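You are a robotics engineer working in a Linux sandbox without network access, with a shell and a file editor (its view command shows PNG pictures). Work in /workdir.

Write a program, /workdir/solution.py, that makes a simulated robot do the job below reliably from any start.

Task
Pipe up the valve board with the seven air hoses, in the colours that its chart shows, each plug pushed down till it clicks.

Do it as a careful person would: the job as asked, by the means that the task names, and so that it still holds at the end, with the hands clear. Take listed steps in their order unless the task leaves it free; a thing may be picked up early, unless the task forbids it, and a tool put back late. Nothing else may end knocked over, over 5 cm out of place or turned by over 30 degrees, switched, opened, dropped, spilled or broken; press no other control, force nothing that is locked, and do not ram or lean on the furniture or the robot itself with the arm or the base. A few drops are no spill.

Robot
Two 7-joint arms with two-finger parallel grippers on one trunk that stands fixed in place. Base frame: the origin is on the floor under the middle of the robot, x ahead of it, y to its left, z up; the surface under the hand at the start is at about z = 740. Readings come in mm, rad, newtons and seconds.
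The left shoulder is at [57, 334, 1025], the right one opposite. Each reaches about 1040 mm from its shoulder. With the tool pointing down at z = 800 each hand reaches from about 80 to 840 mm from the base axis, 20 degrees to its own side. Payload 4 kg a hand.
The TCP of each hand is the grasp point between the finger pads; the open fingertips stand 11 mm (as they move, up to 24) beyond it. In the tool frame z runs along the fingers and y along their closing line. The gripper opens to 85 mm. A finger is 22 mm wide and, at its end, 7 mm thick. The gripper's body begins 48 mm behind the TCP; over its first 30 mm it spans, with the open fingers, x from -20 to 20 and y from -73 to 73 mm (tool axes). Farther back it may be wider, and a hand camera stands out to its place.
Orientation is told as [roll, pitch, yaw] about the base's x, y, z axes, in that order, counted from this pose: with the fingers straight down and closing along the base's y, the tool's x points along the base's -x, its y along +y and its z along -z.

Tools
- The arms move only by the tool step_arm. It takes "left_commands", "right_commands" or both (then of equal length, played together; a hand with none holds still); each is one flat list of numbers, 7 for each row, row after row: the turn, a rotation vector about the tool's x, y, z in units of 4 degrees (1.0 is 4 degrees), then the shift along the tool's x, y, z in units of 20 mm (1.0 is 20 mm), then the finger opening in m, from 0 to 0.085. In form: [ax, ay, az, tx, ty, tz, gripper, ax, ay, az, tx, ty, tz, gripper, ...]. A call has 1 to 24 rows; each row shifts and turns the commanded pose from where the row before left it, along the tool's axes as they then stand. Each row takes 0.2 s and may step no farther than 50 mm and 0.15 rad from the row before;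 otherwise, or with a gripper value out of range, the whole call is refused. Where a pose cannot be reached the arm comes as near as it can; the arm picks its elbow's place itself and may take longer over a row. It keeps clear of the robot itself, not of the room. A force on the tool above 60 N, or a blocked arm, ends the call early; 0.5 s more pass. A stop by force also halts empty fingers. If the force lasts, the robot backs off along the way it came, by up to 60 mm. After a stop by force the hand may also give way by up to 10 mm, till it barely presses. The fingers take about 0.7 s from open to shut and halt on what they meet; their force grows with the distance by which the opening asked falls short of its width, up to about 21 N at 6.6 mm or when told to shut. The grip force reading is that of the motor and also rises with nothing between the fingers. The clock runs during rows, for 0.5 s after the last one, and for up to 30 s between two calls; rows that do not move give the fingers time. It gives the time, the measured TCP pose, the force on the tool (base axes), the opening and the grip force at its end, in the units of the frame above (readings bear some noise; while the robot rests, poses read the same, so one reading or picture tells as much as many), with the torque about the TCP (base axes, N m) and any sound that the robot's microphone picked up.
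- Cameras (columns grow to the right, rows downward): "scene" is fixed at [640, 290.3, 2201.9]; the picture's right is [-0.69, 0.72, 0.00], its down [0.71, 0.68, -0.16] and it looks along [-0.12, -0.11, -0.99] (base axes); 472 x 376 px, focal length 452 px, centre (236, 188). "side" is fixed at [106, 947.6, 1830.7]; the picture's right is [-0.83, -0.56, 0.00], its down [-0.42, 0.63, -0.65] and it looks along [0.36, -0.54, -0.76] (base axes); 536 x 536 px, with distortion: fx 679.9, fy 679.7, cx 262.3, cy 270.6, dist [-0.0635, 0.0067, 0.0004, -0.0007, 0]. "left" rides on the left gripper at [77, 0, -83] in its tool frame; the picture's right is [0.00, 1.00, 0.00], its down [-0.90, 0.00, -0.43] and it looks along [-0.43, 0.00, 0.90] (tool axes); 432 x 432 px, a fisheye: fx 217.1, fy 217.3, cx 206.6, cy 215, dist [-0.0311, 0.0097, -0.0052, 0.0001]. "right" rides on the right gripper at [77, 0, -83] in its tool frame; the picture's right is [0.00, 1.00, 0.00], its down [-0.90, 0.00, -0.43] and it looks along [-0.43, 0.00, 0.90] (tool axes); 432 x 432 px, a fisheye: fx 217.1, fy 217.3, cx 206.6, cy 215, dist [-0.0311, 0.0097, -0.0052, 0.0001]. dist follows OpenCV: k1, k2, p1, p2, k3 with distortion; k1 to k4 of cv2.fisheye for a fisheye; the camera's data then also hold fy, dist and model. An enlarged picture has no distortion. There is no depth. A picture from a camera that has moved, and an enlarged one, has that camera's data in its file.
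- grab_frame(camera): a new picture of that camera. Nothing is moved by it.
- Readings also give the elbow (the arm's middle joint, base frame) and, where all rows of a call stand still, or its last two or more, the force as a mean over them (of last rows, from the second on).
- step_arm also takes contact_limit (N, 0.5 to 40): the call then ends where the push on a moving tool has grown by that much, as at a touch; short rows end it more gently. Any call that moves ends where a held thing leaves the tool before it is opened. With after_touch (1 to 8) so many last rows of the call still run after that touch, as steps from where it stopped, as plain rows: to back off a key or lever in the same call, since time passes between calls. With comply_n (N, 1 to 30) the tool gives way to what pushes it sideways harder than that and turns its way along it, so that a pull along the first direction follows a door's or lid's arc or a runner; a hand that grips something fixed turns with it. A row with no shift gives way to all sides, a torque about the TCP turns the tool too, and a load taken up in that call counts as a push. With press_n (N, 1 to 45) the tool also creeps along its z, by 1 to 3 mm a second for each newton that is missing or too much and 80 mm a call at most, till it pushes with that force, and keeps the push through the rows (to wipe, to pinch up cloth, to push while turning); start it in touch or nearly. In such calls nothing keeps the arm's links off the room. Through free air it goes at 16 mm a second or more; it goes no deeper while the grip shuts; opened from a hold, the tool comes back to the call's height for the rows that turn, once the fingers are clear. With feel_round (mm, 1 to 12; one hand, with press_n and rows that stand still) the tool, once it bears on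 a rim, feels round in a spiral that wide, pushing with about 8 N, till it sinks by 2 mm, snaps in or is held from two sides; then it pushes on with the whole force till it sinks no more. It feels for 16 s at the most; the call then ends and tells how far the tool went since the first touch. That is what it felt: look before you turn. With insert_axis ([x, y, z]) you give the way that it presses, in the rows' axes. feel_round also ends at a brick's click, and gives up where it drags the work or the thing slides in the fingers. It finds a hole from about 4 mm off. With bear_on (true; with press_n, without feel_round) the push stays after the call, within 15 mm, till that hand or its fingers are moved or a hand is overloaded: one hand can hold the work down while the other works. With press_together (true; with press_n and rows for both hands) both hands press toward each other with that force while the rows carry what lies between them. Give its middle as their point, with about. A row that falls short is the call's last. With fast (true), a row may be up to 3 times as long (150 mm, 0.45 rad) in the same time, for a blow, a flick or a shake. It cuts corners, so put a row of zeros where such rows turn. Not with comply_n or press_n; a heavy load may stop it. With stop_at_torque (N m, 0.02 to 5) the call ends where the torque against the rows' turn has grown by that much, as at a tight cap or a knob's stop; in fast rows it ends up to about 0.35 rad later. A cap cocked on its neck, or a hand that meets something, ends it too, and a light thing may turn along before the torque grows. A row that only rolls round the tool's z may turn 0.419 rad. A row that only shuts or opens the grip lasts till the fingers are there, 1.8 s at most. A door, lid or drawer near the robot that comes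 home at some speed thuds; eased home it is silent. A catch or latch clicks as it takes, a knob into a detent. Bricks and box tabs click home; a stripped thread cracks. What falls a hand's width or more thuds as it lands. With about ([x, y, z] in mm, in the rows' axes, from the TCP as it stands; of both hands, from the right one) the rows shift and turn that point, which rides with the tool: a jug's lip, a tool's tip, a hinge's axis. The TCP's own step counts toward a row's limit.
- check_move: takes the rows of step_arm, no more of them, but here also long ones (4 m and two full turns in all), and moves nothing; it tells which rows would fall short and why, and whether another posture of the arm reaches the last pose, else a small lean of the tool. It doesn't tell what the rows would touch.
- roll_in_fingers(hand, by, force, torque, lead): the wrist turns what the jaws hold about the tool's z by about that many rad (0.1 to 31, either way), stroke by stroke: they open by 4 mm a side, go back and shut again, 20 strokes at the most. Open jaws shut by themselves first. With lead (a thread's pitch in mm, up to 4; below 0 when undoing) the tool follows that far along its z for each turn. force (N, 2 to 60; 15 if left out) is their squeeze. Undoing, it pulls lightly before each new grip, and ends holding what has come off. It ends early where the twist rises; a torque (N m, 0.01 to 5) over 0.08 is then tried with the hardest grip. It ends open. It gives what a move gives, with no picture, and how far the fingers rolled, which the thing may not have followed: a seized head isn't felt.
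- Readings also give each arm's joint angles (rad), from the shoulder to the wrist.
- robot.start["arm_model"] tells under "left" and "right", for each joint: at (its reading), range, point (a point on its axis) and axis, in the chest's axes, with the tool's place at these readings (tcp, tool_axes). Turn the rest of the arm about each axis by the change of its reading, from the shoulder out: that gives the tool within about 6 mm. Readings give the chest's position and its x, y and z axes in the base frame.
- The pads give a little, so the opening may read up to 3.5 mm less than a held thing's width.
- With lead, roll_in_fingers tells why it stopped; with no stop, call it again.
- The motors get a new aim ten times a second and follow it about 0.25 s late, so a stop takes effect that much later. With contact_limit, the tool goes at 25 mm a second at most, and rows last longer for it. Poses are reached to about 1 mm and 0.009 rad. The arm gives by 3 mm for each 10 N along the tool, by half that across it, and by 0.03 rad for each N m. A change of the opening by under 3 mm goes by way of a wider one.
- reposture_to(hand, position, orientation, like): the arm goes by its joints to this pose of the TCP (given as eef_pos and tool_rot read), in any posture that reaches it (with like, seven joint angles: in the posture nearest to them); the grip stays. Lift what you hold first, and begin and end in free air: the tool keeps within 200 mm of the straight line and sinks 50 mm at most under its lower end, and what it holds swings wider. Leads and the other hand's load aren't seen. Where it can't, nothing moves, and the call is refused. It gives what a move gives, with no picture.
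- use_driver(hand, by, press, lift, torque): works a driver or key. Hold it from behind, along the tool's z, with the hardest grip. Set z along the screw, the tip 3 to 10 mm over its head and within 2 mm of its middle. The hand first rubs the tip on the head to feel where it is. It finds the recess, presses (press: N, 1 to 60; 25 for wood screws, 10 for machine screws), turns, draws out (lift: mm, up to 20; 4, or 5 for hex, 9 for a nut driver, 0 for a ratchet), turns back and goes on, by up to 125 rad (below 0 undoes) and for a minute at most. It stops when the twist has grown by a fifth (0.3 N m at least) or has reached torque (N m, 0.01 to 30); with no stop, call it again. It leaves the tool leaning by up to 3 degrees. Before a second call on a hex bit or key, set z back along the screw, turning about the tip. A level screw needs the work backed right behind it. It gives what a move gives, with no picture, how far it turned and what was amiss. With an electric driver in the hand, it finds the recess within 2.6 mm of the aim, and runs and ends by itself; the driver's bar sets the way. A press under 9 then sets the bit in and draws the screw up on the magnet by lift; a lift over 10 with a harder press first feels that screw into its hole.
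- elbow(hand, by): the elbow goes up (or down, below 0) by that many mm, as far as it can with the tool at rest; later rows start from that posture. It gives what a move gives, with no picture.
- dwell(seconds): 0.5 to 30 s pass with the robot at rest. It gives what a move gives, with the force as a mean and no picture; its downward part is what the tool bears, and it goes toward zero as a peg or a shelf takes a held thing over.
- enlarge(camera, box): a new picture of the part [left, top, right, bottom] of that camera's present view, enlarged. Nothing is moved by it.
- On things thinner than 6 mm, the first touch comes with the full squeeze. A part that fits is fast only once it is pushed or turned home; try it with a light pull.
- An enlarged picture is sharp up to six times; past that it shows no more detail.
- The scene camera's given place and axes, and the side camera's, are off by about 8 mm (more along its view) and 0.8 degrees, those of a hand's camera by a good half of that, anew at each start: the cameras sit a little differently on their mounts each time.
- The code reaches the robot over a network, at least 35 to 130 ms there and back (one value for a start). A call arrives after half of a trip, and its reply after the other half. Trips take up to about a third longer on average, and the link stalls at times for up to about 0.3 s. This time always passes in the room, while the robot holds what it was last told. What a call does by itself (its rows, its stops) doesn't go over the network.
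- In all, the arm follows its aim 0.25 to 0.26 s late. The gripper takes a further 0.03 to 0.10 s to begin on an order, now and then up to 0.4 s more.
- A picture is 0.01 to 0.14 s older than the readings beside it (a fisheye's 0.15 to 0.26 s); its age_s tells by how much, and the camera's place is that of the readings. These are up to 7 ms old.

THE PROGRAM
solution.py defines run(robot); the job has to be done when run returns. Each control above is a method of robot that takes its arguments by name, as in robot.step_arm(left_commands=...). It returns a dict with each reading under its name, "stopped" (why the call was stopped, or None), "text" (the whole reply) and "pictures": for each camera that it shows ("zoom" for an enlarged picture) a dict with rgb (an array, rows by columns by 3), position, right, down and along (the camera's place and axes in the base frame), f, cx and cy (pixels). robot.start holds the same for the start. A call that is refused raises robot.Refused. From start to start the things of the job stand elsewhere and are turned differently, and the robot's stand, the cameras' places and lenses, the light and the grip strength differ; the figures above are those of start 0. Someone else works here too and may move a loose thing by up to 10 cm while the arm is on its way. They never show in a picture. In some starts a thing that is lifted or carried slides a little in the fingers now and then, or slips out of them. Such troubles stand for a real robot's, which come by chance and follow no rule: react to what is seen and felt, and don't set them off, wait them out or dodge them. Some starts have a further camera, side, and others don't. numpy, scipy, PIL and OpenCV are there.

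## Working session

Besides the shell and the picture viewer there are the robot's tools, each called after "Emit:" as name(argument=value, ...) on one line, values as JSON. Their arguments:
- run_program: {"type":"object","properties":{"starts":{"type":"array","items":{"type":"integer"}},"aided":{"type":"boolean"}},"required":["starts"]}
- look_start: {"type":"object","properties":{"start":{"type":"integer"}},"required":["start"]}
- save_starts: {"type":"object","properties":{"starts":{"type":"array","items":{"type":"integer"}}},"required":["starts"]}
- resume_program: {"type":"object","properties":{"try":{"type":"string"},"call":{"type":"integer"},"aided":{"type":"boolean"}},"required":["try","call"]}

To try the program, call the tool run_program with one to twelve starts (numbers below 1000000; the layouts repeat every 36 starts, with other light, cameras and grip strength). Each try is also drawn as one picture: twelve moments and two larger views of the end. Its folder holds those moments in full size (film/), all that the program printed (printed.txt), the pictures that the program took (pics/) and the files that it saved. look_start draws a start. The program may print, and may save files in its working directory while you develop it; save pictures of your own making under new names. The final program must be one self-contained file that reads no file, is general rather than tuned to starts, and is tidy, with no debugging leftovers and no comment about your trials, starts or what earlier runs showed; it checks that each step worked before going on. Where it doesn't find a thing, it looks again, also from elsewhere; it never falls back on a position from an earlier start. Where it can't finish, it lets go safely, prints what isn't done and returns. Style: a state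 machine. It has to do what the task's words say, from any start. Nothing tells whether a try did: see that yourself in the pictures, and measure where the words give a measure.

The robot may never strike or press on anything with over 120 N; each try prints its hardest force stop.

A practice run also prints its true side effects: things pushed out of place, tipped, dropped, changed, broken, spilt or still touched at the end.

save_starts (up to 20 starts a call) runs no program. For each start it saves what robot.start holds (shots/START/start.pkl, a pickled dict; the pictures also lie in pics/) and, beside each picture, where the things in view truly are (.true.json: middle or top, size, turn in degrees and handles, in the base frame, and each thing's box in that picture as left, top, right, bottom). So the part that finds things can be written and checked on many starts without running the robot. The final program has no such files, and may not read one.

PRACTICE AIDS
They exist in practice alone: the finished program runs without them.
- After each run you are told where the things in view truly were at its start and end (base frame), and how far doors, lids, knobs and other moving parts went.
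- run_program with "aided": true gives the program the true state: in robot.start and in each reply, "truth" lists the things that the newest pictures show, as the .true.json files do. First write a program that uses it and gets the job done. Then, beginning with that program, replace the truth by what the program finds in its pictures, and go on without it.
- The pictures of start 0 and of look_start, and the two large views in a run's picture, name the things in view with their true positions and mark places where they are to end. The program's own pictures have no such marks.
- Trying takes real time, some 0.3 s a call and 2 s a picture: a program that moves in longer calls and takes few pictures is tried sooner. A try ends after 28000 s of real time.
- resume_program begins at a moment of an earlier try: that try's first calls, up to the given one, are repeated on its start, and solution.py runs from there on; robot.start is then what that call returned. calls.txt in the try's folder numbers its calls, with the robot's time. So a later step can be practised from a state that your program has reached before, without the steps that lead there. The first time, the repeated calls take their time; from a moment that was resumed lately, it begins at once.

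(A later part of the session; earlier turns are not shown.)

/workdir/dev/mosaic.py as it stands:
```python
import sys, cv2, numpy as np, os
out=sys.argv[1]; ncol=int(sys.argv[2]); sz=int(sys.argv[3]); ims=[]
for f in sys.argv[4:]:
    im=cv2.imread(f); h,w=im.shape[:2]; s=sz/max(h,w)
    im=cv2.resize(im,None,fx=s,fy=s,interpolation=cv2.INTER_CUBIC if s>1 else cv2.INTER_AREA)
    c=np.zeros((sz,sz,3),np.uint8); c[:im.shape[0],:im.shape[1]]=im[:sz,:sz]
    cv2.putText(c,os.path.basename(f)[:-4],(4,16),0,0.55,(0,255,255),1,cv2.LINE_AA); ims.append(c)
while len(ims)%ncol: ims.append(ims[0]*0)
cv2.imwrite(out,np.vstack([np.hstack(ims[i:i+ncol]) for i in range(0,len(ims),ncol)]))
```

```bash
cd /workdir && cat old/src_041/d_arms.py old/src_041/e_plan.py
```

```text
class Trouble(Exception):
    """A step did not work."""


SETBACKS = (Trouble, ValueError, cv2.error)  # a picture that cannot be worked out counts as a step that did not work


class Linkage:
    """One arm's joints."""

    def __init__(self, start, hand):
        model, chest, axes = start["arm_model"][hand], np.array(start["chest position"]), np.array(start["chest axes"])
        self.zero = np.array(model["at"])
        self.points = chest + np.vstack([model["point"], model["tcp"]]) @ axes
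        self.axes = np.vstack([model["axis"], model["tool_axes"]]) @ axes
        self.shoulder, self.side = self.points[1], SIDE[hand]

    def placed(self, joints):
        """Points on the seven joints and the TCP; the joints' axes and the tool's."""
        points, axes = self.points.copy(), self.axes.copy()
        for i, change in enumerate(joints - self.zero):
            rotation = turn(axes[i] * change)
            points[i:] = (points[i:] - points[i]) @ rotation.T + points[i]
            axes[i:] = axes[i:] @ rotation.T
        return points, axes

    def follow(self, joints, q):
        """The joints after the least change that reaches a near pose."""
        for _ in range(3):
            points, axes = self.placed(joints)
            rates = np.r_[np.cross(axes[:7], points[7] - points[:7]).T / 1000, axes[:7].T]
            miss = np.r_[(q[:3] - points[7]) / 1000, turn_vector(tool_axes(q[3:]) @ axes[7:])]
            joints = joints + rates.T @ np.linalg.solve(rates @ rates.T + 1e-4 * np.eye(6), miss)
        return joints

    def plain(self, q):
        """About the joints that reach a pose with the elbow straight up."""
        to_wrist = wrist(q) - self.shoulder
        span, ahead = np.clip(length(to_wrist), 200, REACH), unit(to_wrist * [1, 1, 0])
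        lean = np.arccos(unit(to_wrist)[2]) - np.arccos((span ** 2 + UPPER_ARM ** 2 - FOREARM ** 2) / (2 * span * UPPER_ARM))
        bend = np.arccos((span ** 2 - UPPER_ARM ** 2 - FOREARM ** 2) / (2 * UPPER_ARM * FOREARM))
        along, left = ahead * np.sin(lean + bend) + UP * np.cos(lean + bend), np.cross(UP, ahead)
        hand = np.array([np.cross(left, along), left, along]) @ tool_axes(q[3:]) * [-1, -1, 1]
        twist, fold, spin = np.arctan2(hand[1, 2], hand[0, 2]), np.arccos(hand[2, 2]), np.arctan2(hand[2, 1], -hand[2, 0])
        return np.array([-self.side * azimuth(ahead) * DEG, lean, 0, bend, self.side * twist, fold, self.side * spin])

    def line(self, joints):
        """Points along the middle of the arm."""
        points = self.placed(joints)[0]
        corners = points[1], points[3], points[5], (points[5] + points[7]) / 2
        return np.vstack([np.linspace(a, b, 6) for a, b in zip(corners, corners[1:])])


class Arms:
    """Moves the two hands through poses [x, y, z, roll, pitch, yaw], with the yaw counted on past a half turn."""

    def __init__(self, robot):
        self.robot = robot
        self.reading = robot.start
        self.aim = {hand: np.zeros(6) for hand in HANDS}
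        self.grip = {hand: 85.0 for hand in HANDS}
        self.mount = {hand: (CAMERA_AT, CAMERA_AXES) for hand in HANDS}
        self.linkage = {hand: Linkage(robot.start, hand) for hand in HANDS}
        self.shoulder = {hand: self.linkage[hand].shoulder for hand in HANDS}
        self.heard = ""  # since the last move began
        self.popped = False  # whether a plug was ever heard to come out of its port
        self.steady = True
        self.wall_y = -np.inf
        for hand in HANDS:
            self.take_bearings(hand)

    def note(self, *words):
        pass

    def read(self, reply):
        self.reading = reply
        self.heard += " ".join(line for line in reply["text"].splitlines() if "heard" in line)
        self.popped |= "pop" in self.heard

    def take_bearings(self, hand):
        """Takes the measured pose as the aim, its yaw on the turn that the last joint stands in."""
        q = self.measured(hand)
        self.aim[hand][5] = self.bearing(hand, q) + SIDE[hand] * (180 - self.joints(hand)[6] / DEG)
        self.aim[hand] = self.measured(hand)

    def bearing(self, hand, q):
        return azimuth(wrist(q) - self.shoulder[hand])

    def wound(self, hand, q):
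        """How far into its turn the last joint stands at a pose: it goes from 5 to 355 degrees."""
        return SIDE[hand] * (q[5] - self.bearing(hand, q))

    def unwound(self, hand, q):
        """The same pose with its yaw on the turn that the last joint can reach."""
        return np.r_[q[:5], q[5] - SIDE[hand] * 360 * (self.wound(hand, q) // 360)]

    def measured(self, hand):
        return on_turn(np.r_[self.reading[hand + "_eef_pos"], np.degrees(self.reading[hand + "_tool_rot"])], self.aim[hand][5])

    def point(self, hand, tool_point):
        q = self.measured(hand)
        return q[:3] + tool_axes(q[3:]) @ tool_point

    def opening(self, hand):
        return self.reading[hand + "_opening"]

    def force(self, hand):
        return np.array(self.reading[hand + "_wrist_force"])

    def tracks(self, ways, speed):
        """Rows of poses along the hands' waypoints, which they pass together, easing in and out."""
        ways = {hand: np.vstack([self.aim[hand], way]) for hand, way in ways.items()}
        rows = {}
        for hand, way in ways.items():
            step = np.diff(way, axis=0)
            turned = np.hypot(np.abs(step[:, 3]) + np.abs(step[:, 5]), step[:, 4])
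            rows[hand] = np.maximum(np.linalg.norm(step[:, :3], axis=1) / (0.2 * speed), turned / 8)
        marks = np.r_[0, np.cumsum(np.max(list(rows.values()), axis=0) + 1e-6)]
        longest = marks[-1]
        pace = np.ones(int(np.ceil(longest + (1.1 if longest > 2 else 0))))
        if longest > 2:
            pace[[0, -1]] = 0.5, 0.4
        share = np.cumsum(pace) / pace.sum()
        return {hand: np.column_stack([np.interp(share * longest, marks, column) for column in way.T])
                for hand, way in ways.items()}

    def commands(self, tracks):
        commands = {}
        for hand, track in tracks.items():
            rows = []
            for a, b in zip(np.vstack([self.aim[hand], track]), track):
                axes = tool_axes(a[3:])
                turned, moved = turn_vector(axes.T @ tool_axes(b[3:])), (b[:3] - a[:3]) @ axes
                rows += [*turned / (4 * DEG), *moved / 20, self.grip[hand] / 1000]
            commands[hand + "_commands"] = [float(value) for value in rows]
        return commands

    def move(self, speed=230.0, options=None, **ways):
        """Follows the waypoints; tells whether the hands got to their ends."""
        tracks = self.tracks(ways, speed)
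        self.heard, self.steady = "", False
        for first in range(0, len(next(iter(tracks.values()))), 24):
            part = {hand: track[first:first + 24] for hand, track in tracks.items()}
            try:
                self.read(self.robot.step_arm(**self.commands(part), **(options or {})))
            except self.robot.Refused as refusal:
                raise Trouble("a move was refused: %s" % refusal)
            cut_short = bool(self.reading["stopped"]) or "out of reach" in self.reading["text"]
            for hand, track in part.items():
                self.aim[hand] = track[-1]
                if cut_short:
                    self.take_bearings(hand)
            if cut_short:
                return False
        return True

    def go(self, speed=230.0, options=None, **ways):
        if not self.move(speed, options, **ways):
            raise Trouble("a hand was stopped on its way: " + (self.reading["stopped"] or "out of reach"))

    def settle(self, hand, q, within=0.6):
        """Steps off what a move has left between the tool and a pose."""
        for _ in range(2):
            miss = self.measured(hand) - q
            if length(miss[:3]) < within and length(miss[3:]) < 0.6:
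                break
            self.aim[hand] = self.measured(hand)
            self.go(**{hand: q})

    def feel_down(self, hand, force, radius):
        """Presses the tool straight down and feels round for a hole."""
        down = -UP @ tool_axes(self.aim[hand][3:])
        self.move(options={"press_n": force, "feel_round": radius, "insert_axis": down.tolist()}, **{hand: self.aim[hand]})
        self.take_bearings(hand)

    def set_grip(self, hand, opening):
        self.grip[hand] = opening
        self.move(**{hand: self.aim[hand]})

    def joints(self, hand):
        return np.array(self.reading[hand + "_joint angles"])

    def swing(self, hand, q):
        """Goes through free air to a pose by the joints, ending with the elbow up; where that is refused, by rows."""
        like = self.linkage[hand].follow(self.linkage[hand].plain(q), q)
        if np.abs(like - self.joints(hand)).max() < 0.03:
            return
        self.steady = False
        try:
            self.read(self.robot.reposture_to(hand=hand, position=q[:3].tolist(), like=like.tolist(),
                                              orientation=(((q[3:] + 180) % 360 - 180) * DEG).tolist()))
        except self.robot.Refused as refusal:
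            self.note("refused", hand, q, refusal)
            self.go(160, **{hand: [self.drawn_in(hand, step) for step in np.linspace(self.aim[hand], q, 7)[1:]]})
        self.take_bearings(hand)
        if self.reading["stopped"] or length(self.aim[hand][:3] - q[:3]) > 20:
            raise Trouble("the %s arm did not get to its pose" % hand)

    def travel(self, hand, q, height):
        """Rises to a height, crosses over, by the joints where the hand turns far, and comes down to a pose."""
        start, end = (self.drawn_in(hand, at_height(p, max(p[2], height))) for p in (self.aim[hand], q))
        if length(end[3:] - start[3:]) < 35:
            return self.go(**{hand: [start, end, q]})
        if start[2] > self.aim[hand][2] + 5:
            self.go(**{hand: start})
        self.swing(hand, end)
        if end[2] > q[2]:
            self.go(**{hand: q})

    def part(self):
        """Moves the hands apart where the arms have come too near each other; a low hand goes no lower."""
        a, b = (self.linkage[hand].line(self.joints(hand)) for hand in HANDS)
        i, j = np.unravel_index(np.linalg.norm(a[:, None] - b, axis=2).argmin(), (len(a), len(b)))
        for hand in sorted(HANDS, key=lambda hand: -self.aim[hand][2]):
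            q = shifted(self.aim[hand], 45 * SIDE[hand] * unit(a[i] - b[j]))
            self.move(100, **{hand: self.drawn_in(hand, at_height(q, max(q[2], min(self.aim[hand][2], 1000))))})

    def wait(self, seconds):
        self.read(self.robot.dwell(seconds=seconds))
        self.steady = True

    def look(self, hand, point=None, half=50):
        """The hand camera's whole picture, or the enlarged part of it round a point, once the arms are at rest."""
        if not self.steady:
            self.wait(0.5)
        if point is None:
            picture = self.robot.grab_frame(camera=hand)["pictures"][hand]
        else:
            whole = View(self.robot.start["pictures"][hand], np.zeros(3))
            q = self.measured(hand)
            whole.position, whole.axes = self.point(hand, self.mount[hand][0]), tool_axes(q[3:]) @ self.mount[hand][1]
            u, v = np.clip(whole.project(point), half, np.array(whole.rgb.shape[1::-1]) - half).astype(int).tolist()
            picture = self.robot.enlarge(camera=hand, box=[u - half, v - half, u + half, v + half])["pictures"]["zoom"]
        return View(picture, self.reading[hand + "_eef_pos"], self.mount[hand])

    def stretch(self, hand, q):
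        """Distance from shoulder to wrist at a pose."""
        return length(wrist(q) - self.shoulder[hand])

    def drawn_in(self, hand, q):
        """The pose, shifted off the wall and toward the shoulder as far as the wrist's size and the arm's length ask."""
        toward = unit((self.shoulder[hand] - q[:3]) * [1, 1, 0])
        for step in range(0, 400, 5):
            nearer = shifted(q, step * toward)
            nearer[1] += max(self.wall_y + WRIST_ROOM - wrist(nearer)[1], 0)
            if self.stretch(hand, nearer) < REACH - 8 or length((self.shoulder[hand] - nearer[:3])[:2]) < 200:
                break
        return nearer


# Ways to hold a plug, as its place in the tool frame.
FINGER_END = 24.0
BY_BODY = Plug(None, (14, 0, FINGER_END - 6), (1, 0, 0))  # from above, to lift it off the table
SLANTED = Plug(None, (8.1, 0, FINGER_END + 9.2), (0.5, 0, 0.866))  # in the air, to push it in
TRAVEL_Z = 985.0  # an empty hand on its way over the board
HANGING_Z = 1270.0  # a hand from which a hose hangs clear of the board
CROSSING_Z = 970.0  # a plug's nose on its way over the hoses that are plugged in

# The station is where a plug hangs to be taken. Its nose and the hands' yaws there, for the left hand at the valve:
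STATION = np.array([485.0, 30.0, 945.0])
VALVE_YAW, CYLINDER_YAW = 280.0, 15.0
HOISTED = 55.0  # how much higher the plug hangs while the other hand notes what lies behind the station
HOLDING_PITCH = 55.0  # of a hand that holds a plug by its body, so that the hose leaves it downward without a kink

# The hand in the tool frame: the corners of its half-open fingertips, and balls as x, y, z and radius.
FINGER_CORNERS = np.array([(x, y, FINGER_END) for x in (-11, 11) for y in (-17, 17)])
HAND_BALLS = np.array([(0, 9, 12, 10), (0, -9, 12, 10), (0, 20, -12, 13), (0, -20, -12, 13), (0, 30, -38, 16),
                       (0, -30, -38, 16), (0, 25, -65, 24), (0, -25, -65, 24), (0, 0, -105, 44), (77, 0, -90, 20),
                       (-45, 0, -120, 18), (0, 0, -160, 48), (60, 25, -180, 25), (60, -25, -180, 25),
                       (0, 0, -230, 48), (0, 0, -310, 62)], float)

# What stands about, as boxes in the board's frame: the valves, the air block and cylinders, the bin, the tools, the wall.
BOXES = np.array([[(-30, -165, 700), (45, 180, 790)], [(-147, 132, 700), (-101, 178, 797)],
                  [(-225, 65, 700), (-85, 95, 799)], [(-205, -35, 700), (-85, -5, 799)],
                  [(-185, -135, 700), (-85, -105, 799)], [(115, 400, 700), (400, 700, 875)],
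                  [(105, -700, 700), (400, -230, 860)], [(-900, -900, 0), (400, WALL_Y, 3000)]], float)


def hand_balls(q):
    return q[:3] + HAND_BALLS[:, :3] @ tool_axes(q[3:]).T


def hands_gap(a, b):
    """The least distance between two hands at their poses."""
    distances = np.linalg.norm(hand_balls(a)[:, None] - hand_balls(b), axis=2)
    return float((distances - HAND_BALLS[:, 3] - HAND_BALLS[:, 3:]).min())


def upright_pose(held, nose, yaw):
    """The pose that puts a held plug's nose at a point, its tip straight down."""
    return pose(nose, -held.slant, yaw, held.nose)


def dangling(held, q):
    """The plug at the other end of the hose, where it hangs from a plug that a hand holds at a pose."""
    plug, dips = held.from_tool(q), (-90, -45, 0, 40, 90)
    behind, below = np.interp(plug.dip, dips, (0, 45, 70, 70, 44)), np.interp(plug.dip, dips, (412, 400, 368, 335, 308))
    return Plug(plug.colour, plug.at(-11.5) + np.sign(held.slant) * behind * heading(q[5]) - below * UP, -UP)


def viewing_poses(plug, yaw):
    """Two poses side by side from which a hand sees a hanging plug clear of its fingers."""
    return [pose(plug.nose + 125 * UP - 80 * heading(yaw) + aside * heading(yaw + 90), -40, yaw) for aside in (-60, 60)]


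def taking_pose(plug, yaw, slant):
    """The pose near a yaw that has a hanging plug between the fingertips at a slant, leaning with it."""
    lean = np.clip(np.arctan2(plug.axis @ heading(yaw), -plug.axis[2]) / DEG, -25, 25)
    roll = np.clip(np.arcsin(plug.axis @ heading(yaw + 90)), -0.35, 0.35)
    axes = turn(heading(yaw) * roll) @ tool_axes([0, -slant - lean, yaw])
    return pose_of(plug.at(-10) - axes @ SLANTED.at(-10), axes, yaw)


def way_in(q):
    """The poses by which the open fingers come to a hanging plug."""
    near = shifted(drawn_back(q, 40), -15 * heading(q[5]))
    return [shifted(near, 30 * UP - 30 * heading(q[5])), near, q]


def rolled(q, start, end, share):
    """A pose with the axes that a hand has on its way between two poses half a turn apart, rolling about its fingers."""
    roll = np.array([0, 0, -np.sign(end[5] - start[5]) * np.pi])
    first, last = tool_axes(start[3:]), tool_axes(end[3:]) @ turn(-roll)
    return pose_of(q[:3], first @ turn(share * turn_vector(first.T @ last)) @ turn(share * roll), q[5])


class Planner:
    """Chooses poses that the arms reach and that keep the hands clear of the things on the table."""

    def __init__(self, arms, board, seated):
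        self.arms = arms
        self.board = board
        self.seated = seated
        self.chart_edge = {1: 60.0, -1: 60.0}

    def note_chart(self, view, side):
        """Notes how near the chart's foot comes to the hoses on one side of the board."""
        spots = level_grid((30, min(205 * side, 360 * side)), (170, max(205 * side, 360 * side)), TABLE_Z, 2.0)
        light = view.sample(likeness(view.rgb, "white"), view.project(self.board.to_base(spots))) > 0.4
        wide = cv2.morphologyEx(light.astype(np.uint8), cv2.MORPH_OPEN, np.ones((10, 10), np.uint8)) > 0
        self.chart_edge[side] = float(np.clip(spots[wide][:, 0].min(initial=150), 50, 150))

    def room(self, q):
        """The least distance from the hand at a pose to anything but the table and the hoses."""
        centres = self.board.to_board(hand_balls(q))
        boxes = np.array([*BOXES, *(np.add(PORTS[port], [(-6, -6, 0), (6, 6, 45)]) for port in self.seated)])
        outside = np.maximum(np.maximum(boxes[:, 0] - centres[:, None], centres[:, None] - boxes[:, 1]), 0)
        gaps = np.linalg.norm(outside, axis=2).min(axis=1)
        x, y, z = centres.T
        edge = np.where(np.abs(y) < 200, 60, np.where(y > 0, self.chart_edge[1], self.chart_edge[-1]))
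        chart = np.max([0.87 * (edge - x) + 0.5 * (z - TABLE_Z), np.abs(y) - 360, z - 1010], axis=0)
        return float((np.minimum(gaps, chart) - HAND_BALLS[:, 3]).min())

    def crowding(self, q):
        """How deep the hand at a pose reaches into the arches of the hoses that are plugged in."""
        angles = np.linspace(0.3, np.pi - 0.3, 9)[:, None]
        arches = [np.add(PORTS[a], np.subtract(PORTS[b], PORTS[a]) * (1 - np.cos(angles)) / 2) + UP * (35 + 70 * np.sin(angles))
                  for a, b, _, _ in CHART if a in self.seated and b in self.seated]
        centres = self.board.to_board(hand_balls(q))
        return sum(max(20 - (np.linalg.norm(arch[:, None] - centres, axis=2) - HAND_BALLS[:, 3]).min(), 0) for arch in arches)

    def strain(self, hand, q):
        """Zero for an easy pose, growing as the arm nears its length, the end of a joint or a dead point."""
        span = self.arms.stretch(hand, q)
        _, lean, _, _, twist, fold, spin = self.arms.linkage[hand].plain(q) / DEG
        if not 300 < span < REACH or not 8 < self.arms.wound(hand, q) < 352 or fold > 113 or max(abs(twist), abs(spin)) > 172:
            return np.inf
        return (max(span - 660, 0) + max(400 - span, 0) + 3 * max(abs(spin) - 150, 0) + 3 * max(fold - 95, 0)
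                + 3 * max(25 - fold, 0) + 8 * max(16 - lean, 0))

    def meeting(self, hand, q, other_q):
        """Zero while the two arms and hands at their poses keep well apart, growing as they near each other."""
        linkages = self.arms.linkage[hand], self.arms.linkage[OTHER[hand]]
        a, b = (linkage.line(linkage.plain(p)) for linkage, p in zip(linkages, (q, other_q)))
        return 1.5 * max(215 - np.linalg.norm(a[:, None] - b, axis=2).min(), 0) + 5 * max(35 - hands_gap(q, other_q), 0)

    def grasp_pose(self, hand, plug, roll):
        """The pose in which a hand has a lying plug by its body."""
        askew = np.clip(plug.dip, -10, 24)
        q = pose(plug.nose, askew - plug.dip, azimuth(-plug.axis), BY_BODY.nose + [0.08 * abs(askew), 0, 0], roll)
        corners = q[:3] + FINGER_CORNERS @ tool_axes(q[3:]).T
        q[2] += max(np.max(self.board.floor(corners) + 0.8 - corners[:, 2]), 0)
        q = self.arms.unwound(hand, q)
        wound = self.arms.wound(hand, q)
        q[5] += SIDE[hand] * (np.clip(wound, 14, 346) - wound)
        return q

    def best_grasp(self, hand, plug):
        """The cost and the roll of the best way to take a lying plug."""
        options = []
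        for roll in (0, 5, -5, 10, -10, 14, -14):
            q = self.grasp_pose(hand, plug, roll)
            room = self.room(q)
            cost = 0.5 * self.strain(hand, shifted(q, 25 * UP)) + 4 * abs(roll) + 5 * max(12 - room, 0)
            options.append((cost if room > -3 else np.inf, roll))
        return min(options)

    def best_hoist(self, hand, q):
        """An easy pose like a given one, turned a little or nearer to the robot, to lift a hose straight up to."""
        options = []
        for turned, back, inward in itertools.product((0, 15, 30, 45, 60), (0, 50, 100, 150), (0, 30, 60)):
            other = self.arms.drawn_in(hand, q + [-back, -SIDE[hand] * inward, 0, 0, 0, SIDE[hand] * turned])
            options.append((self.strain(hand, other) + 0.5 * turned + length((other - q)[:2] * [0.5, 1.5]), other))
        return min(options, key=lambda option: option[0])[1]

    def best_insertion(self, hand, held, port, liked, shunned, other_q=None):
        """The yaw at which a hand best stands at a port: near one that is liked, away from those that are shunned."""
        options = []
        for turned in range(-100, 101, 10):
            q = upright_pose(held, self.board.port(port), liked + turned)
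            above = shifted(q, (CROSSING_Z - PORTS[port][2]) * UP)
            strain = max(self.strain(hand, q), self.strain(hand, drawn_back(q, 70)), self.strain(hand, above))
            strain += 0 if other_q is None else self.meeting(hand, drawn_back(above, 40), other_q)
            room = min(self.room(q), self.room(drawn_back(q, 70)))
            options.append((0.5 * strain + turned ** 2 / 80 + 10 * max(6 - room, 0) + self.crowding(q)
                            + sum(40 for yaw in shunned if abs(yaw - q[5]) < 25), q[5]))
        cost, yaw = min(options)
        if cost == np.inf:
            raise Trouble("the %s hand does not reach %s" % (hand, port))
        return yaw

    def best_escort(self, hand, port, yaw):
        """While a hand plugs in at a yaw: the way from its plug to the other one, and the other hand's yaw."""
        other, options = OTHER[hand], []
        noses = [self.board.port(port), np.r_[self.board.port(port)[:2], CROSSING_Z]]
        offsets = (100, 225), (150, 190), (190, 150)
        for (back, up), toward, turned in itertools.product(offsets, (10, 25, 40), (0, 15, 30, 45)):
            way = up * UP - back * heading(SIDE[hand] * toward)
            cost = 0.1 * abs(back - 150) + turned ** 2 / 60 + 1.5 * max(angle_between(way * [1, 1, 0], heading(yaw)) - 50, 0)
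            for nose in noses:
                q = upright_pose(SLANTED, nose + way, SIDE[hand] * (toward - turned))
                cost += 0.3 * self.strain(other, q) + self.meeting(other, q, upright_pose(SLANTED, nose, yaw))
            options.append((cost, way, q[5]))
        return min(options, key=lambda option: option[0])[1:]
```

```bash
cd /workdir && ls runs/052_start114/pics/*.png | xargs -n1 basename | sort -n | awk -F_ '$1>330 && $1<530' | tr '\n' ' '; echo; grep -c . runs/052_start114/calls.txt; head -12 runs/052_start114/calls.txt; cat build.sh final.sh; cat dev/hooks.py; cat dev/h111.py; cat dev/body.py; cat dev/sm.py
```

```text
331_zoom.png 332_zoom.png 334_zoom.png 335_zoom.png 341_zoom.png 343_zoom.png 344_zoom.png 345_zoom.png 348_zoom.png 356_zoom.png 365_zoom.png 369_zoom.png 372_zoom.png 374_zoom.png 375_zoom.png 377_zoom.png 378_zoom.png 379_zoom.png 382_zoom.png 389_zoom.png 395_zoom.png 411_zoom.png 418_zoom.png 427_zoom.png 442_zoom.png 456_zoom.png 470_zoom.png 485_zoom.png 499_zoom.png 514_zoom.png 528_zoom.png 
977
1 0.1 s grab_frame
2 0.1 s grab_frame
3 7.6 s reposture_to
4 11.3 s reposture_to
5 17.8 s reposture_to
6 18.8 s dwell
7 18.9 s grab_frame
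8 26.7 s reposture_to
9 27.8 s dwell
10 27.8 s grab_frame
11 32.5 s reposture_to
12 33.5 s dwell
#!/bin/bash
# build.sh ["run:call run:call ..."] [xfile] -> development build, optionally able to resume the job states saved at those calls
cd /workdir; cat src/[a-y]_*.py dev/hooks.py > solution.py
if [ -n "$1" ]; then python3 - $1 <<'P'
import sys,pickle,base64,numpy as np
out={}
for a in sys.argv[1:]:
    run,call=a.split(':'); call=int(call); d='/workdir/runs/'+run; S=[s for s in pickle.load(open(d+'/states.pkl','rb')) if s[0]==call][0]
    log=pickle.load(open(d+'/log.pkl','rb')); st={k:v for k,v in log[0][2].items() if k!='truth'}
    st['pictures']={k:{**v,'rgb':np.zeros((432,432,0),np.uint8)} for k,v in st['pictures'].items() if k in('left','right','scene')}
    clock=[r['clock'] for _,_,r in log[:call+1] if 'clock' in r][-1]; out[clock]=(S[1],S[2],st); print(a,'resume at',S[1],clock)
t=open('solution.py').read().replace('#RESUME','RESUME=%r'%base64.b64encode(pickle.dumps(out))); open('solution.py','w').write(t)
P
fi
[ -n "$2" ] && cat dev/$2.py >> solution.py
python3 -m py_compile solution.py && wc -l solution.py
#!/bin/bash
# final.sh [target]: the program without development notes
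cd /workdir; python3 - ${1:-solution.py} <<'P'
import glob,re,sys
t=''.join(open(f).read() for f in sorted(glob.glob('src/[a-y]_*.py')))
t=t.replace('    def note(self, *words):\n        pass\n\n','')
t=re.sub(r'^ *self\.note\(.*\n','',t,flags=re.M)
open(sys.argv[1],'w').write(t)
P
python3 -m py_compile ${1:-solution.py} && python3 dev/unused.py ${1:-solution.py}; wc -l ${1:-solution.py}


import pickle as _pk, time as _tm, traceback as _tb
np.set_printoptions(linewidth=200,suppress=True,precision=1)
class Logged:
    def __init__(s,robot):
        s._r=robot; s.start=robot.start; s.Refused=robot.Refused; s.log=[('start',{},robot.start)]; s.t0=_tm.time(); s.f=open('notes.txt','w'); s.clock=0; s.truth=None; s.npic=0
    def __getattr__(s,name):
        def f(**k):
            r=getattr(s._r,name)(**k); s.log.append((name,k,r)); s.clock=r.get('clock',s.clock); s.truth=r.get('truth',s.truth)
            for l in r['text'].split('\n'):
                if 'heard' in l or 'out of reach' in l or 'first touch' in l: s.write('   >>',l[:260])
            if r['stopped'] and 'as much as was asked' not in r['stopped']: s.write('   STOP',r['stopped'][:200])
            for h in HANDS:
                if h+'_wrist_force' in r and length(r[h+'_wrist_force'])>6: s.write('   force',h,r[h+'_wrist_force'])
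            return r
        return f
    def write(s,*w): print('%3d %5.1f %4.0f'%(len(s.log)-1,s.clock,_tm.time()-s.t0),*w,file=s.f,flush=True)
    def save(s): _pk.dump(s.log,open('log.pkl','wb'))
Plug.__repr__=lambda p:'<%s %s az%.0f dip%.0f sl%.0f s%.2f%s>'%(p.colour,p.nose,azimuth(p.axis),p.dip,p.slant,p.score,'') if length(p.nose)<100 else '<%s %s az%.0f dip%.0f s%.2f%s>'%(p.colour,p.nose,azimuth(p.axis),p.dip,p.score,'')
def _note(self,*w):
    R=self.robot; extra=[]
    if w[0]=='peek':
        p=SCENE or R._r.start['pictures'].get('scene')
        if p:
            d=(self.board.to_base([-70,0,820])-p['position'])@np.column_stack([p[k] for k in('right','down','along')]); u,v=(np.array([p['cx'],p['cy']])+p['f']*d[:2]/d[2]).astype(int).tolist()
            R.enlarge(camera='scene',box=[u-80,v-80,u+80,v+80])
        return
    if w[0] in('in hand','second look','taker sees') and R.truth:
        p=w[-1]; h=w[1] if w[0]=='in hand' else None
        if h: p=p.from_tool(self.arms.measured(h))
        T=[t for t in R.truth if t['name']==p.colour+' hose plug']
        if T:
            t=min(T,key=lambda t:length(t['centre']-p.at(-11.5))); d=t['centre']-p.at(-11.5)
            if h: d=d@tool_axes(self.arms.measured(h)[3:])
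            if length(d)<40: extra=['| T-e',d,'tilt %d/%d'%(t['tilt'],round(90-p.dip))]
    R.write(*[round(x,2) if isinstance(x,float) else x for x in w],*extra)
    if w[0]=='state': R.states.append((len(R.log)-1,w[1],_pk.dumps(_enc(self))))
Job.note=_note
Arms.note=lambda s,*w:s.robot.write(*w)
def _enc(o):
    if isinstance(o,(Job,Arms,Planner,Board,Plug)):
        return {'__c':type(o).__name__,'d':{k:_enc(v) for k,v in o.__dict__.items() if k not in('robot','mate','reading','linkage','view','hose') and not callable(v) and not (isinstance(o,Planner) and k in('arms','board'))}}
    if isinstance(o,dict): return {k:_enc(v) for k,v in o.items()}
    if isinstance(o,(list,tuple)): return type(o)(_enc(v) for v in o)
    return o
def _dec(o):
    if isinstance(o,dict) and '__c' in o:
        x=object.__new__(globals()[o['__c']]); x.mate=None; x.curl=0; x.__dict__.update({k:_dec(v) for k,v in o['d'].items()}); return x
    if isinstance(o,dict): return {k:_dec(v) for k,v in o.items()}
    if isinstance(o,(list,tuple)): return type(o)(_dec(v) for v in o)
    return o
RESUME=SCENE=None
#RESUME
def run(robot):
    robot=Logged(robot); robot.states=[]
    try:
        if RESUME:
            import base64
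            all_=_pk.loads(base64.b64decode(RESUME)); name,blob,start=all_[min(all_,key=lambda c:abs(c-robot.start.get('clock',0)))]; globals()['SCENE']=start['pictures'].get('scene'); real=robot.start; robot.start=start; job=Job(robot)
            old=_dec(_pk.loads(blob)); job.arms.__dict__.update(old.arms.__dict__); old.arms=job.arms
            job.planner=Planner(job.arms,old.board,old.seated); job.planner.__dict__.update(old.planner.__dict__); old.planner=job.planner; job.planner.seated=old.seated
            job.__dict__.update(old.__dict__); job.arms.reading=real if 'left_eef_pos' in real else robot.dwell(seconds=0.5)
            first=[getattr(job,name)]; dec=job.decide
            def decide(): return first.pop() if first else dec()
            job.decide=decide; job.run()
        else: Job(robot).run()
    except SystemExit: pass
    except Exception: robot.write(_tb.format_exc()); print('CRASH',_tb.format_exc()[-300:])
    finally: robot.save(); _pk.dump(robot.states,open('states.pkl','wb'))
# writes dev/x12.py: harness for 041_start111 resumed at call 466, with the body from dev/body.py
import pickle,base64,numpy as np
st=pickle.load(open('/workdir/shots/111/start.pkl','rb')); st={k:v for k,v in st.items() if k!='truth'}
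st['pictures']={k:{**v,'rgb':np.zeros((432,432,0),np.uint8)} for k,v in st['pictures'].items() if k in('left','right','scene')}
open('/workdir/dev/x12.py','w').write('''
def run(robot):
    import base64
    robot=Logged(robot); robot.states=[]; real=robot.start; robot.start=_pk.loads(base64.b64decode(%r)); job=Job(robot); arms=job.arms; arms.reading=real
    for h in HANDS: arms.take_bearings(h)
    job.board=Board(654,-90,0); job.planner=Planner(arms,job.board,job.seated); job.calibrated=True; arms.wall_y=-700
    job.seated|={p for l in CHART[:3] for p in l[:2]}|{'1A'}; job.line=CHART[3]; hand=job.hand='right'; job.fit=[hand]; arms.grip[hand]=0; arms.grip['left']=24
    q=arms.measured(hand); job.held[hand]=Plug('blue',(555.6,-110,799.6),(-0.06,0,-1)).to_tool(q).centred(); job.yaws[hand]=q[5]; job.shunned['SLIDE OUT']=[q[5]]; port=job.board.port('SLIDE OUT')
    def see(w):
        v=arms.look('left',port+12*UP,36); T=[t for t in robot.truth if t['name']=='blue hose plug']; t=min(T,key=lambda t:length(np.array(t['centre'])-port))
        from PIL import Image; see.n+=1; Image.fromarray(v.rgb).save('s%%02d_%%s.png'%%(see.n,w)); print(w,*map(int,t['centre']),t.get('tilt'),np.round(arms.force(hand)))
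    see.n=0
    try:
%s
    except Exception: print(_tb.format_exc()[-400:])
'''%(base64.b64encode(pickle.dumps(st)),''.join('        '+l for l in open('/workdir/dev/body.py'))))
state=job.try_hold; print(arms.force(hand))
arms.swing('left',pose((545,45,905),-30,270)); see('pushed'); job.rest=lambda *a: None
for _ in range(22):
    name=state.__name__
    try: state=state()
    except Trouble as t: print(t); job.failed,state=state,job.recover
    if name in('enter','try_hold','release'): see(name)
    if name=='release': break
print('popped',arms.popped)
import sys,glob,numpy as np,cv2
from PIL import Image
d=sorted(glob.glob('/workdir/runs/*_start*'))[-1]; S=int(sys.argv[1]) if len(sys.argv)>1 else 260; C=int(sys.argv[2]) if len(sys.argv)>2 else 5; T=[]
for f in sorted(glob.glob(d+'/s[0-9]*.png')):
    a=np.array(Image.open(f).convert('RGB').resize((S,S),Image.LANCZOS)); cv2.putText(a,f.split('/')[-1][1:-4],(4,14),0,0.45,(255,255,0),1); T.append(a)
while len(T)%C: T.append(0*T[0])
Image.fromarray(np.vstack([np.hstack(T[i:i+C]) for i in range(0,len(T),C)])).save('/workdir/v/m.png'); print(d)
```

```bash
cd /workdir/runs/052_start114/pics && /workdir/py /workdir/dev/mosaic.py /workdir/v/m.png 4 320 356_zoom.png 389_zoom.png 395_zoom.png 411_zoom.png 418_zoom.png 427_zoom.png 442_zoom.png 456_zoom.png 470_zoom.png 485_zoom.png 499_zoom.png 514_zoom.png
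```

```text
[ WARN:0@0.014] global loadsave.cpp:275 findDecoder imread_('356_zoom.png'): can't open/read file: check file path/integrity
Traceback (most recent call last):
  File "/workdir/dev/mosaic.py", line 4, in <module>
    im=cv2.imread(f); h,w=im.shape[:2]; s=sz/max(h,w)
                          ^^^^^^^^
AttributeError: 'NoneType' object has no attribute 'shape'
```

View /workdir/v/m.png

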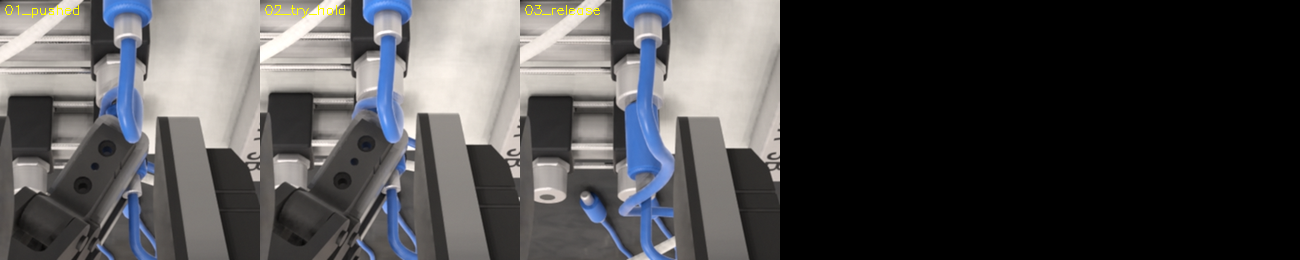

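```bash
cd /workdir && P=runs/052_start114/pics; ./py dev/mosaic.py v/m.png 4 320 $(for n in 356 389 395 411 418 427 442 456 470 485 499 514; do echo /workdir/$P/${n}_zoom.png; done); cat py; for n in 356 389 395 411 418 427 442 456 470 485 499 514; do cut -c1-130 $P/${n}_zoom.json; echo; done
```

```text
#!/bin/bash
{"position": [354.1, 1.3, 1003.4], "right": [-0.2527, 0.9671, -0.0294], "down": [0.4728, 0.1499, 0.8683], "along": [0.8442, 0.2056

{"position": [451.3, 170.3, 999.8], "right": [0.9842, 0.1674, 0.0582], "down": [0.0424, -0.5414, 0.8397], "along": [0.172, -0.8239

{"position": [683.5, 236.6, 867.2], "right": [0.9855, 0.1695, -0.0022], "down": [0.0926, -0.5277, 0.8443], "along": [0.1419, -0.83

{"position": [427.2, 27.8, 882.7], "right": [-0.1042, 0.9945, -0.0044], "down": [0.5515, 0.0615, 0.8318], "along": [0.8276, 0.0843

{"position": [415.5, 25.0, 887.1], "right": [-0.1106, 0.9938, 0.0077], "down": [0.5603, 0.0559, 0.8264], "along": [0.8209, 0.0956,

{"position": [420.3, 28.7, 908.3], "right": [-0.1051, 0.9944, 0.0032], "down": [0.6801, 0.0695, 0.7298], "along": [0.7256, 0.0789,

{"position": [436.8, 83.4, 902.4], "right": [0.403, 0.9152, 0.008], "down": [0.6259, -0.2819, 0.7272], "along": [0.6677, -0.2881, 

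{"position": [431.8, 7.8, 901.7], "right": [-0.2764, 0.9611, -0.0002], "down": [0.6563, 0.1888, 0.7305], "along": [0.7021, 0.2019,

{"position": [438.1, 85.1, 903.9], "right": [0.405, 0.9143, -0.0023], "down": [0.6283, -0.2764, 0.7272], "along": [0.6643, -0.2959

{"position": [430.5, 6.9, 903.3], "right": [-0.2722, 0.9622, 0.0052], "down": [0.6593, 0.1826, 0.7294], "along": [0.7009, 0.202, -

{"position": [475.4, 132.2, 902.4], "right": [0.8106, 0.5855, 0.0032], "down": [0.3994, -0.557, 0.7281], "along": [0.4281, -0.589,

{"position": [435.8, 83.7, 902.9], "right": [0.4065, 0.9137, -0.003], "down": [0.6293, -0.2776, 0.7259], "along": [0.6623, -0.297,
```

View /workdir/v/m.png

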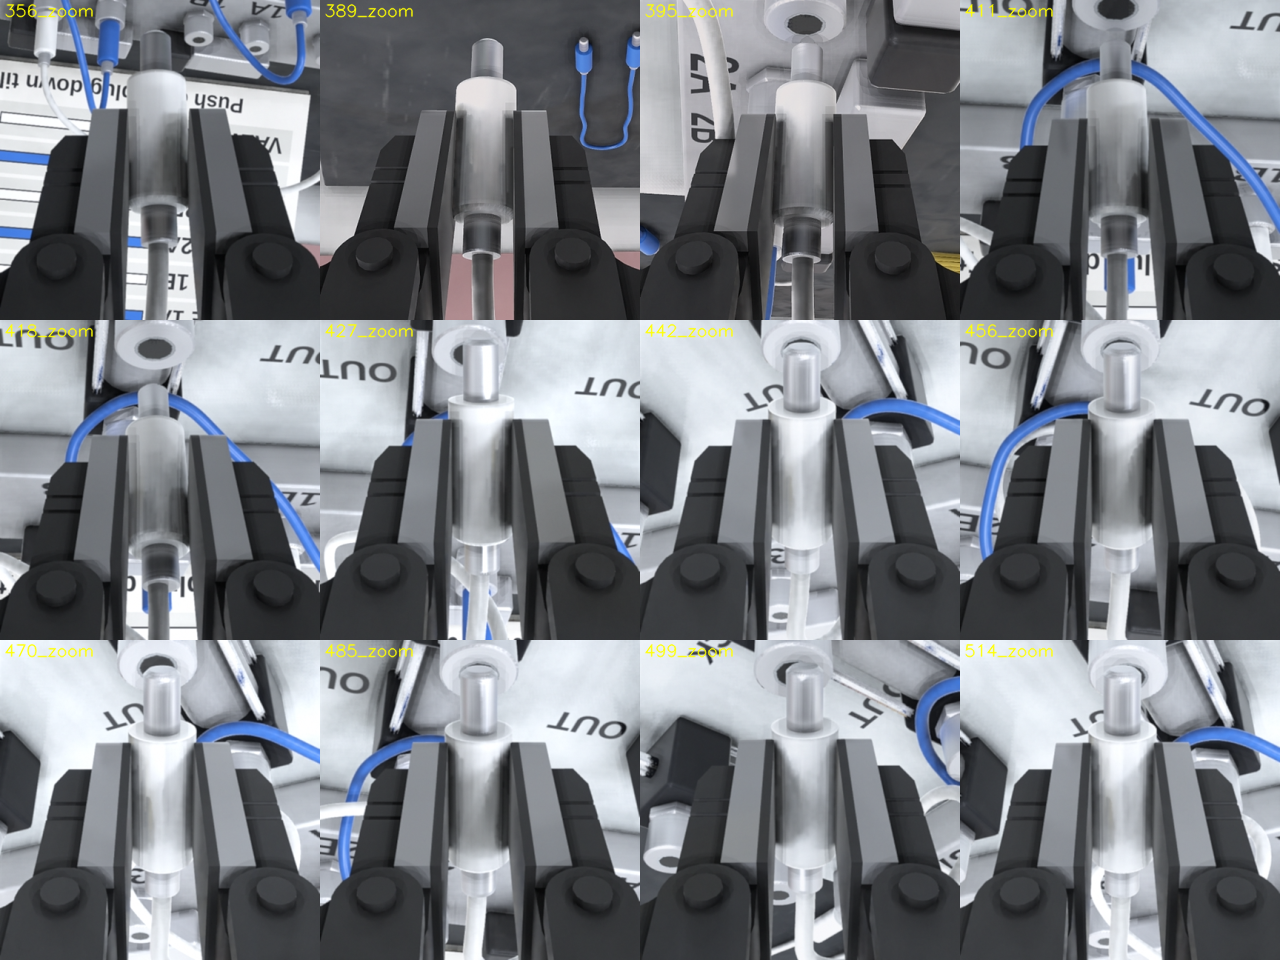

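```bash
cd /workdir && cat src/a_geometry.py | sed -n 1,200p; cat src/c_held.py
```

```text
"""Pipes up the valve board with its seven air hoses. Lengths are in mm and angles in degrees."""

import copy
import itertools

import cv2
import numpy as np
from scipy.optimize import least_squares
from scipy.spatial.transform import Rotation

DEG = np.pi / 180
UP = np.array([0.0, 0.0, 1.0])
HANDS = ("left", "right")
OTHER = {"left": "right", "right": "left"}
SIDE = {"left": 1, "right": -1}

# The chart, in the order of work: each line's valve port, its other port, its hose's colour, and the hand for the valve.
CHART = [("2A", "RAM OUT", "blue", "left"), ("2B", "RAM BACK", "white", "right"), ("1B", "SLIDE BACK", "white", "left"),
         ("1A", "SLIDE OUT", "blue", "left"), ("3A", "CLAMP OUT", "blue", "right"), ("P", "AIR", "red", "left"),
         ("3B", "CLAMP BACK", "white", "right")]

# The board: x and y from port 2A (x toward the chart), z as in the base frame.
TABLE_Z = 740.0
PLATE_Z = 750.0
PLATE = (-245.0, 45.0, -185.0, 190.0)
PORTS = {"P": (0, 155, 789), "1A": (0, 100, 789), "1B": (0, 60, 789), "2A": (0, 0, 789),
         "2B": (0, -40, 789), "3A": (0, -100, 789), "3B": (0, -140, 789),
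         "AIR": (-124, 155.3, 796.7), "RAM OUT": (-99, 80, 799), "RAM BACK": (-184, 80, 799),
         "SLIDE OUT": (-99, -20, 799), "SLIDE BACK": (-164, -20, 799),
         "CLAMP OUT": (-99, -120, 799), "CLAMP BACK": (-144, -120, 799)}
HOLE_R = 4.0
TABLE_FRONT = -315.0
WALL_Y = -610.0

WRIST_ROOM = 85.0  # what the wrist's middle keeps from the wall
WRIST = 310.0  # from the TCP back to the wrist
UPPER_ARM, FOREARM = 421.0, 314.0
REACH = 726.0  # the longest way from shoulder to wrist

# The hand camera in the tool frame: its place and its right, down and along axes as columns.
CAMERA_AT = np.array([77.0, 0.0, -83.0])
CAMERA_AXES = np.array([[0, -0.9026, -0.4305], [1, 0, 0], [0, -0.4305, 0.9026]])


def unit(v):
    v = np.asarray(v, float)
    return v / np.linalg.norm(v, axis=-1, keepdims=True)


def length(v):
    return float(np.linalg.norm(v))


def turn(vector):
    return Rotation.from_rotvec(vector).as_matrix()


def turn_vector(matrix):
    return Rotation.from_matrix(matrix).as_rotvec()


def angle_between(a, b):
    return float(np.degrees(np.arccos(np.clip(unit(a) @ unit(b), -1, 1))))


def heading(degrees):
    return np.array([np.cos(degrees * DEG), np.sin(degrees * DEG), 0.0])


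def azimuth(v):
    return float(np.degrees(np.arctan2(v[1], v[0])))


def tool_axes(angles):
    """The tool's axes for [roll, pitch, yaw] in degrees."""
    return Rotation.from_euler("xyz", angles, degrees=True).as_matrix() * [-1, 1, -1]


def pose(point, pitch, yaw, tool_point=(0, 0, 0), roll=0.0):
    """The pose [x, y, z, roll, pitch, yaw] that brings a point of the tool to a point of the room."""
    angles = [roll, pitch, yaw]
    return np.r_[np.asarray(point, float) - tool_axes(angles) @ tool_point, angles]


def pose_of(position, axes, yaw):
    """The pose for a TCP and the tool's axes, its yaw on the turn nearest to a given one."""
    angles = Rotation.from_matrix(axes * [-1, 1, -1]).as_euler("xyz", degrees=True)
    return on_turn(np.r_[position, angles], yaw)


def on_turn(q, yaw):
    return np.r_[q[:5], q[5] + 360 * np.round((yaw - q[5]) / 360)]


def at_height(q, z):
    return np.r_[q[:2], z, q[3:]]


def drawn_back(q, by):
    return shifted(q, -by * tool_axes(q[3:])[:, 2])


def shifted(q, by):
    return q + np.r_[by, 0, 0, 0]


def wrist(q):
    return q[:3] - WRIST * tool_axes(q[3:])[:, 2]


class Board:
    """Where the valve board lies."""

    def __init__(self, x, y, yaw, z=0.0):
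        self.origin = np.array([x, y, z], float)
        self.yaw = yaw
        self.axes = turn(UP * yaw * DEG)

    def to_base(self, points):
        return np.asarray(points, float) @ self.axes.T + self.origin

    def to_board(self, points):
        return (np.asarray(points, float) - self.origin) @ self.axes

    def port(self, name):
        return self.to_base(PORTS[name])

    def covers(self, points):
        x, y, _ = np.moveaxis(self.to_board(points), -1, 0)
        return (x > PLATE[0]) & (x < PLATE[1]) & (y > PLATE[2]) & (y < PLATE[3])

    def floor(self, points):
        """The height of the table or the plate under points."""
        return np.where(self.covers(points), PLATE_Z, TABLE_Z)


class View:
    """A hand camera's picture with the tool pose that it was taken from."""

    def __init__(self, picture, tcp, mount=(CAMERA_AT, CAMERA_AXES)):
        self.picture = picture
        self.rgb = picture["rgb"]
        self.f = picture["f"]
        self.focal = np.array([picture["f"], picture.get("fy", picture["f"])])
        self.centre = np.array([picture["cx"], picture["cy"]])
        self.fisheye = picture.get("model") == "fisheye"
        self.tcp = np.asarray(tcp, float)
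        self.tool = np.column_stack([picture[k] for k in ("right", "down", "along")]) @ CAMERA_AXES.T
        self.position = self.tcp + self.tool @ mount[0]
        self.axes = self.tool @ mount[1]

    def mounted(self, mount):
        return View(self.picture, self.tcp, mount)

    def project(self, points):
        d = (np.asarray(points, float) - self.position) @ self.axes
        if not self.fisheye:
            return self.centre + self.focal * d[..., :2] / np.maximum(d[..., 2:], 1e-3)
        r = np.maximum(np.hypot(d[..., 0], d[..., 1]), 1e-9)
        t = np.minimum(np.arctan2(r, d[..., 2]), 1.5)
        bent = t * np.polyval(np.r_[self.picture["dist"][::-1], 1], t * t)
        return self.centre + self.focal * d[..., :2] * (bent / r)[..., None]

    def rays(self):
        """For an enlarged picture: the line of sight of each pixel."""
        pixels = np.dstack(np.meshgrid(*map(np.arange, self.rgb.shape[1::-1]))) + 0.5
        return unit(np.dstack([(pixels - self.centre) / self.focal, np.ones(self.rgb.shape[:2])]) @ self.axes.T)

    def shows(self, pixels, margin=2):
        height, width = self.rgb.shape[:2]
        inside = np.all((pixels >= margin) & (pixels <= np.array([width, height]) - 1 - margin), axis=-1)
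        if self.fisheye:
            inside &= np.linalg.norm(pixels - self.centre, axis=-1) < 0.5 * width
        return inside

    def past_fingers(self, points):
        """Whether points are seen clear of the hand's own fingers."""
        d = (points - self.position) @ self.tool
        return d[..., 0] > -0.57 * d[..., 2]

    def in_tool_frame(self):
        view = copy.copy(self)
        view.position, view.axes = (self.position - self.tcp) @ self.tool, self.tool.T @ self.axes
        return view

    def sample(self, image, pixels):
        """Values of an image of this view at an array (rows, columns, 2) of pixel places."""
        places = (pixels - 0.5).astype(np.float32)
        return cv2.remap(image, places[..., 0], places[..., 1], cv2.INTER_LINEAR, borderMode=cv2.BORDER_REPLICATE)


def level_grid(low, high, z, cell):
    """Points of a level plane; rows run along x and columns along y."""
    x, y = np.meshgrid(np.arange(low[0], high[0], cell), np.arange(low[1], high[1], cell), indexing="ij")
    return np.dstack([x, y, np.full_like(x, z, dtype=float)])


# The edges of a plug that is seen from behind and aside. Rims: station, radius, weight, and whether the side toward
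# the hose is the lighter one (1) or may be either (0). Sides: two stations and a radius.
RIMS = ((11.6, 2.9, 0.6, 0), (-0.6, 6.6, 1.5, 0), (-26.7, 6.0, 0.7, 1), (-28.3, 5.9, 0.7, 0), (-28.1, 3.7, 0.7, 0),
        (-34.7, 3.35, 1.5, 1))
SIDES = ((4, 10, 3.5), (-6, -2, 6.25), (-26, -15, 6.0), (-34, -30, 3.55))


def plug_edges():
    """Points along the edges and their normals, each as station, way toward the camera and way aside."""
    angles, zero = np.linspace(-1.1, 1.1, 9), np.zeros(9)
    edges = [(np.c_[zero + s, r * np.cos(angles), r * np.sin(angles)], np.c_[zero + 1, zero, zero]) for s, r, _, _ in RIMS]
    edges += [(np.c_[np.linspace(a, b, 9), zero + r * r / 130, zero + sign * r], np.c_[zero, zero, zero + sign])
              for a, b, r in SIDES for sign in (-1, 1)]
    return np.array(edges).swapaxes(0, 1).reshape(2, -1, 3)


def edge_steps(view, image, noses, axes, gap):
    """For each of many places of a plug: how far an image's channels drop across each edge, outward or toward the tip."""
    points, normals = plug_edges()
    image = cv2.GaussianBlur(image, (0, 0), 0.6 * gap * view.f / length(noses.mean(axis=0) - view.position))
    aside = unit(np.cross(axes, view.position - noses))
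    frames = np.stack([axes, np.cross(aside, axes), aside], axis=1)
    rear, front = (view.sample(image, view.project(noses[:, None] + (points + k * normals) @ frames)) for k in (-gap, gap))
    return (rear - front).reshape(len(noses), len(points) // 9, 9, -1).mean(axis=2)


def edge_scores(steps):
    """How well places of a plug explain a picture's edges, from the steps in its three channels."""
    weights, signed = np.r_[np.array(RIMS)[:, 2:], [(0.35, 0)] * 2 * len(SIDES)].T
    sizes = np.linalg.norm(steps, axis=2) * (steps.sum(axis=2) * signed >= 0)
    return sizes / (sizes + 0.12) @ weights / weights.sum()


def log_picture(rgb):
    return np.log(rgb.astype(np.float32) + 20)


def surprise(off, usual):
    return 0.02 * np.log1p((off / usual) ** 2)


def fit_held(view, held):
    """The plug in the fingers, where it may have slid along itself or turned since it was last seen."""
    view, chance = view.in_tool_frame(), np.random.default_rng(0)
    sight = unit((held.middle - view.position) * [1, 0, 1])
    ways = np.array([sight[::-1] * [1, 0, -1], sight, [0, 1, 0]])

    def places(x):
        slants = (held.slant + x[:, 3]) * DEG
        axes = np.c_[np.sin(slants), np.zeros(len(x)), np.cos(slants)]
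        return held.middle + x[:, :3] @ ways + axes * BODY_LENGTH / 2, axes

    def doubt(noses, axes):
        shifts = noses - axes * BODY_LENGTH / 2 - held.middle
        along = shifts @ held.axis
        return (surprise(along, 1.5) + surprise(np.linalg.norm(shifts - along[:, None] * held.axis, axis=1), 0.7)
                + surprise(np.linalg.norm(axes - held.axis, axis=1), 4 * DEG))

    x = np.array(list(itertools.product(0.35 * np.arange(-30, 31), range(-12, 13, 3), [0], range(-30, 31, 2))), float)
    x = x[np.argsort(doubt(*places(x)))[:12000]]
    for gap, kept in ((0.35, 60), (0.25, 20), (0.2, 5), (0.2, 1)):
        scores = edge_scores(edge_steps(view, log_picture(view.rgb), *places(x), gap))
        order = np.argsort(doubt(*places(x)) - scores)[:kept]
        best = x[order]
        scatter = chance.normal(size=(kept, 2400 // kept, 4)) * np.array([0.6, 4, 0.6, 3]) * gap
        x = np.vstack([best, (best[:, None] + scatter).reshape(-1, 4)])
    (nose,), (axis,) = places(best)
    return Plug(held.colour, nose, axis, float(scores[order[0]]))
```

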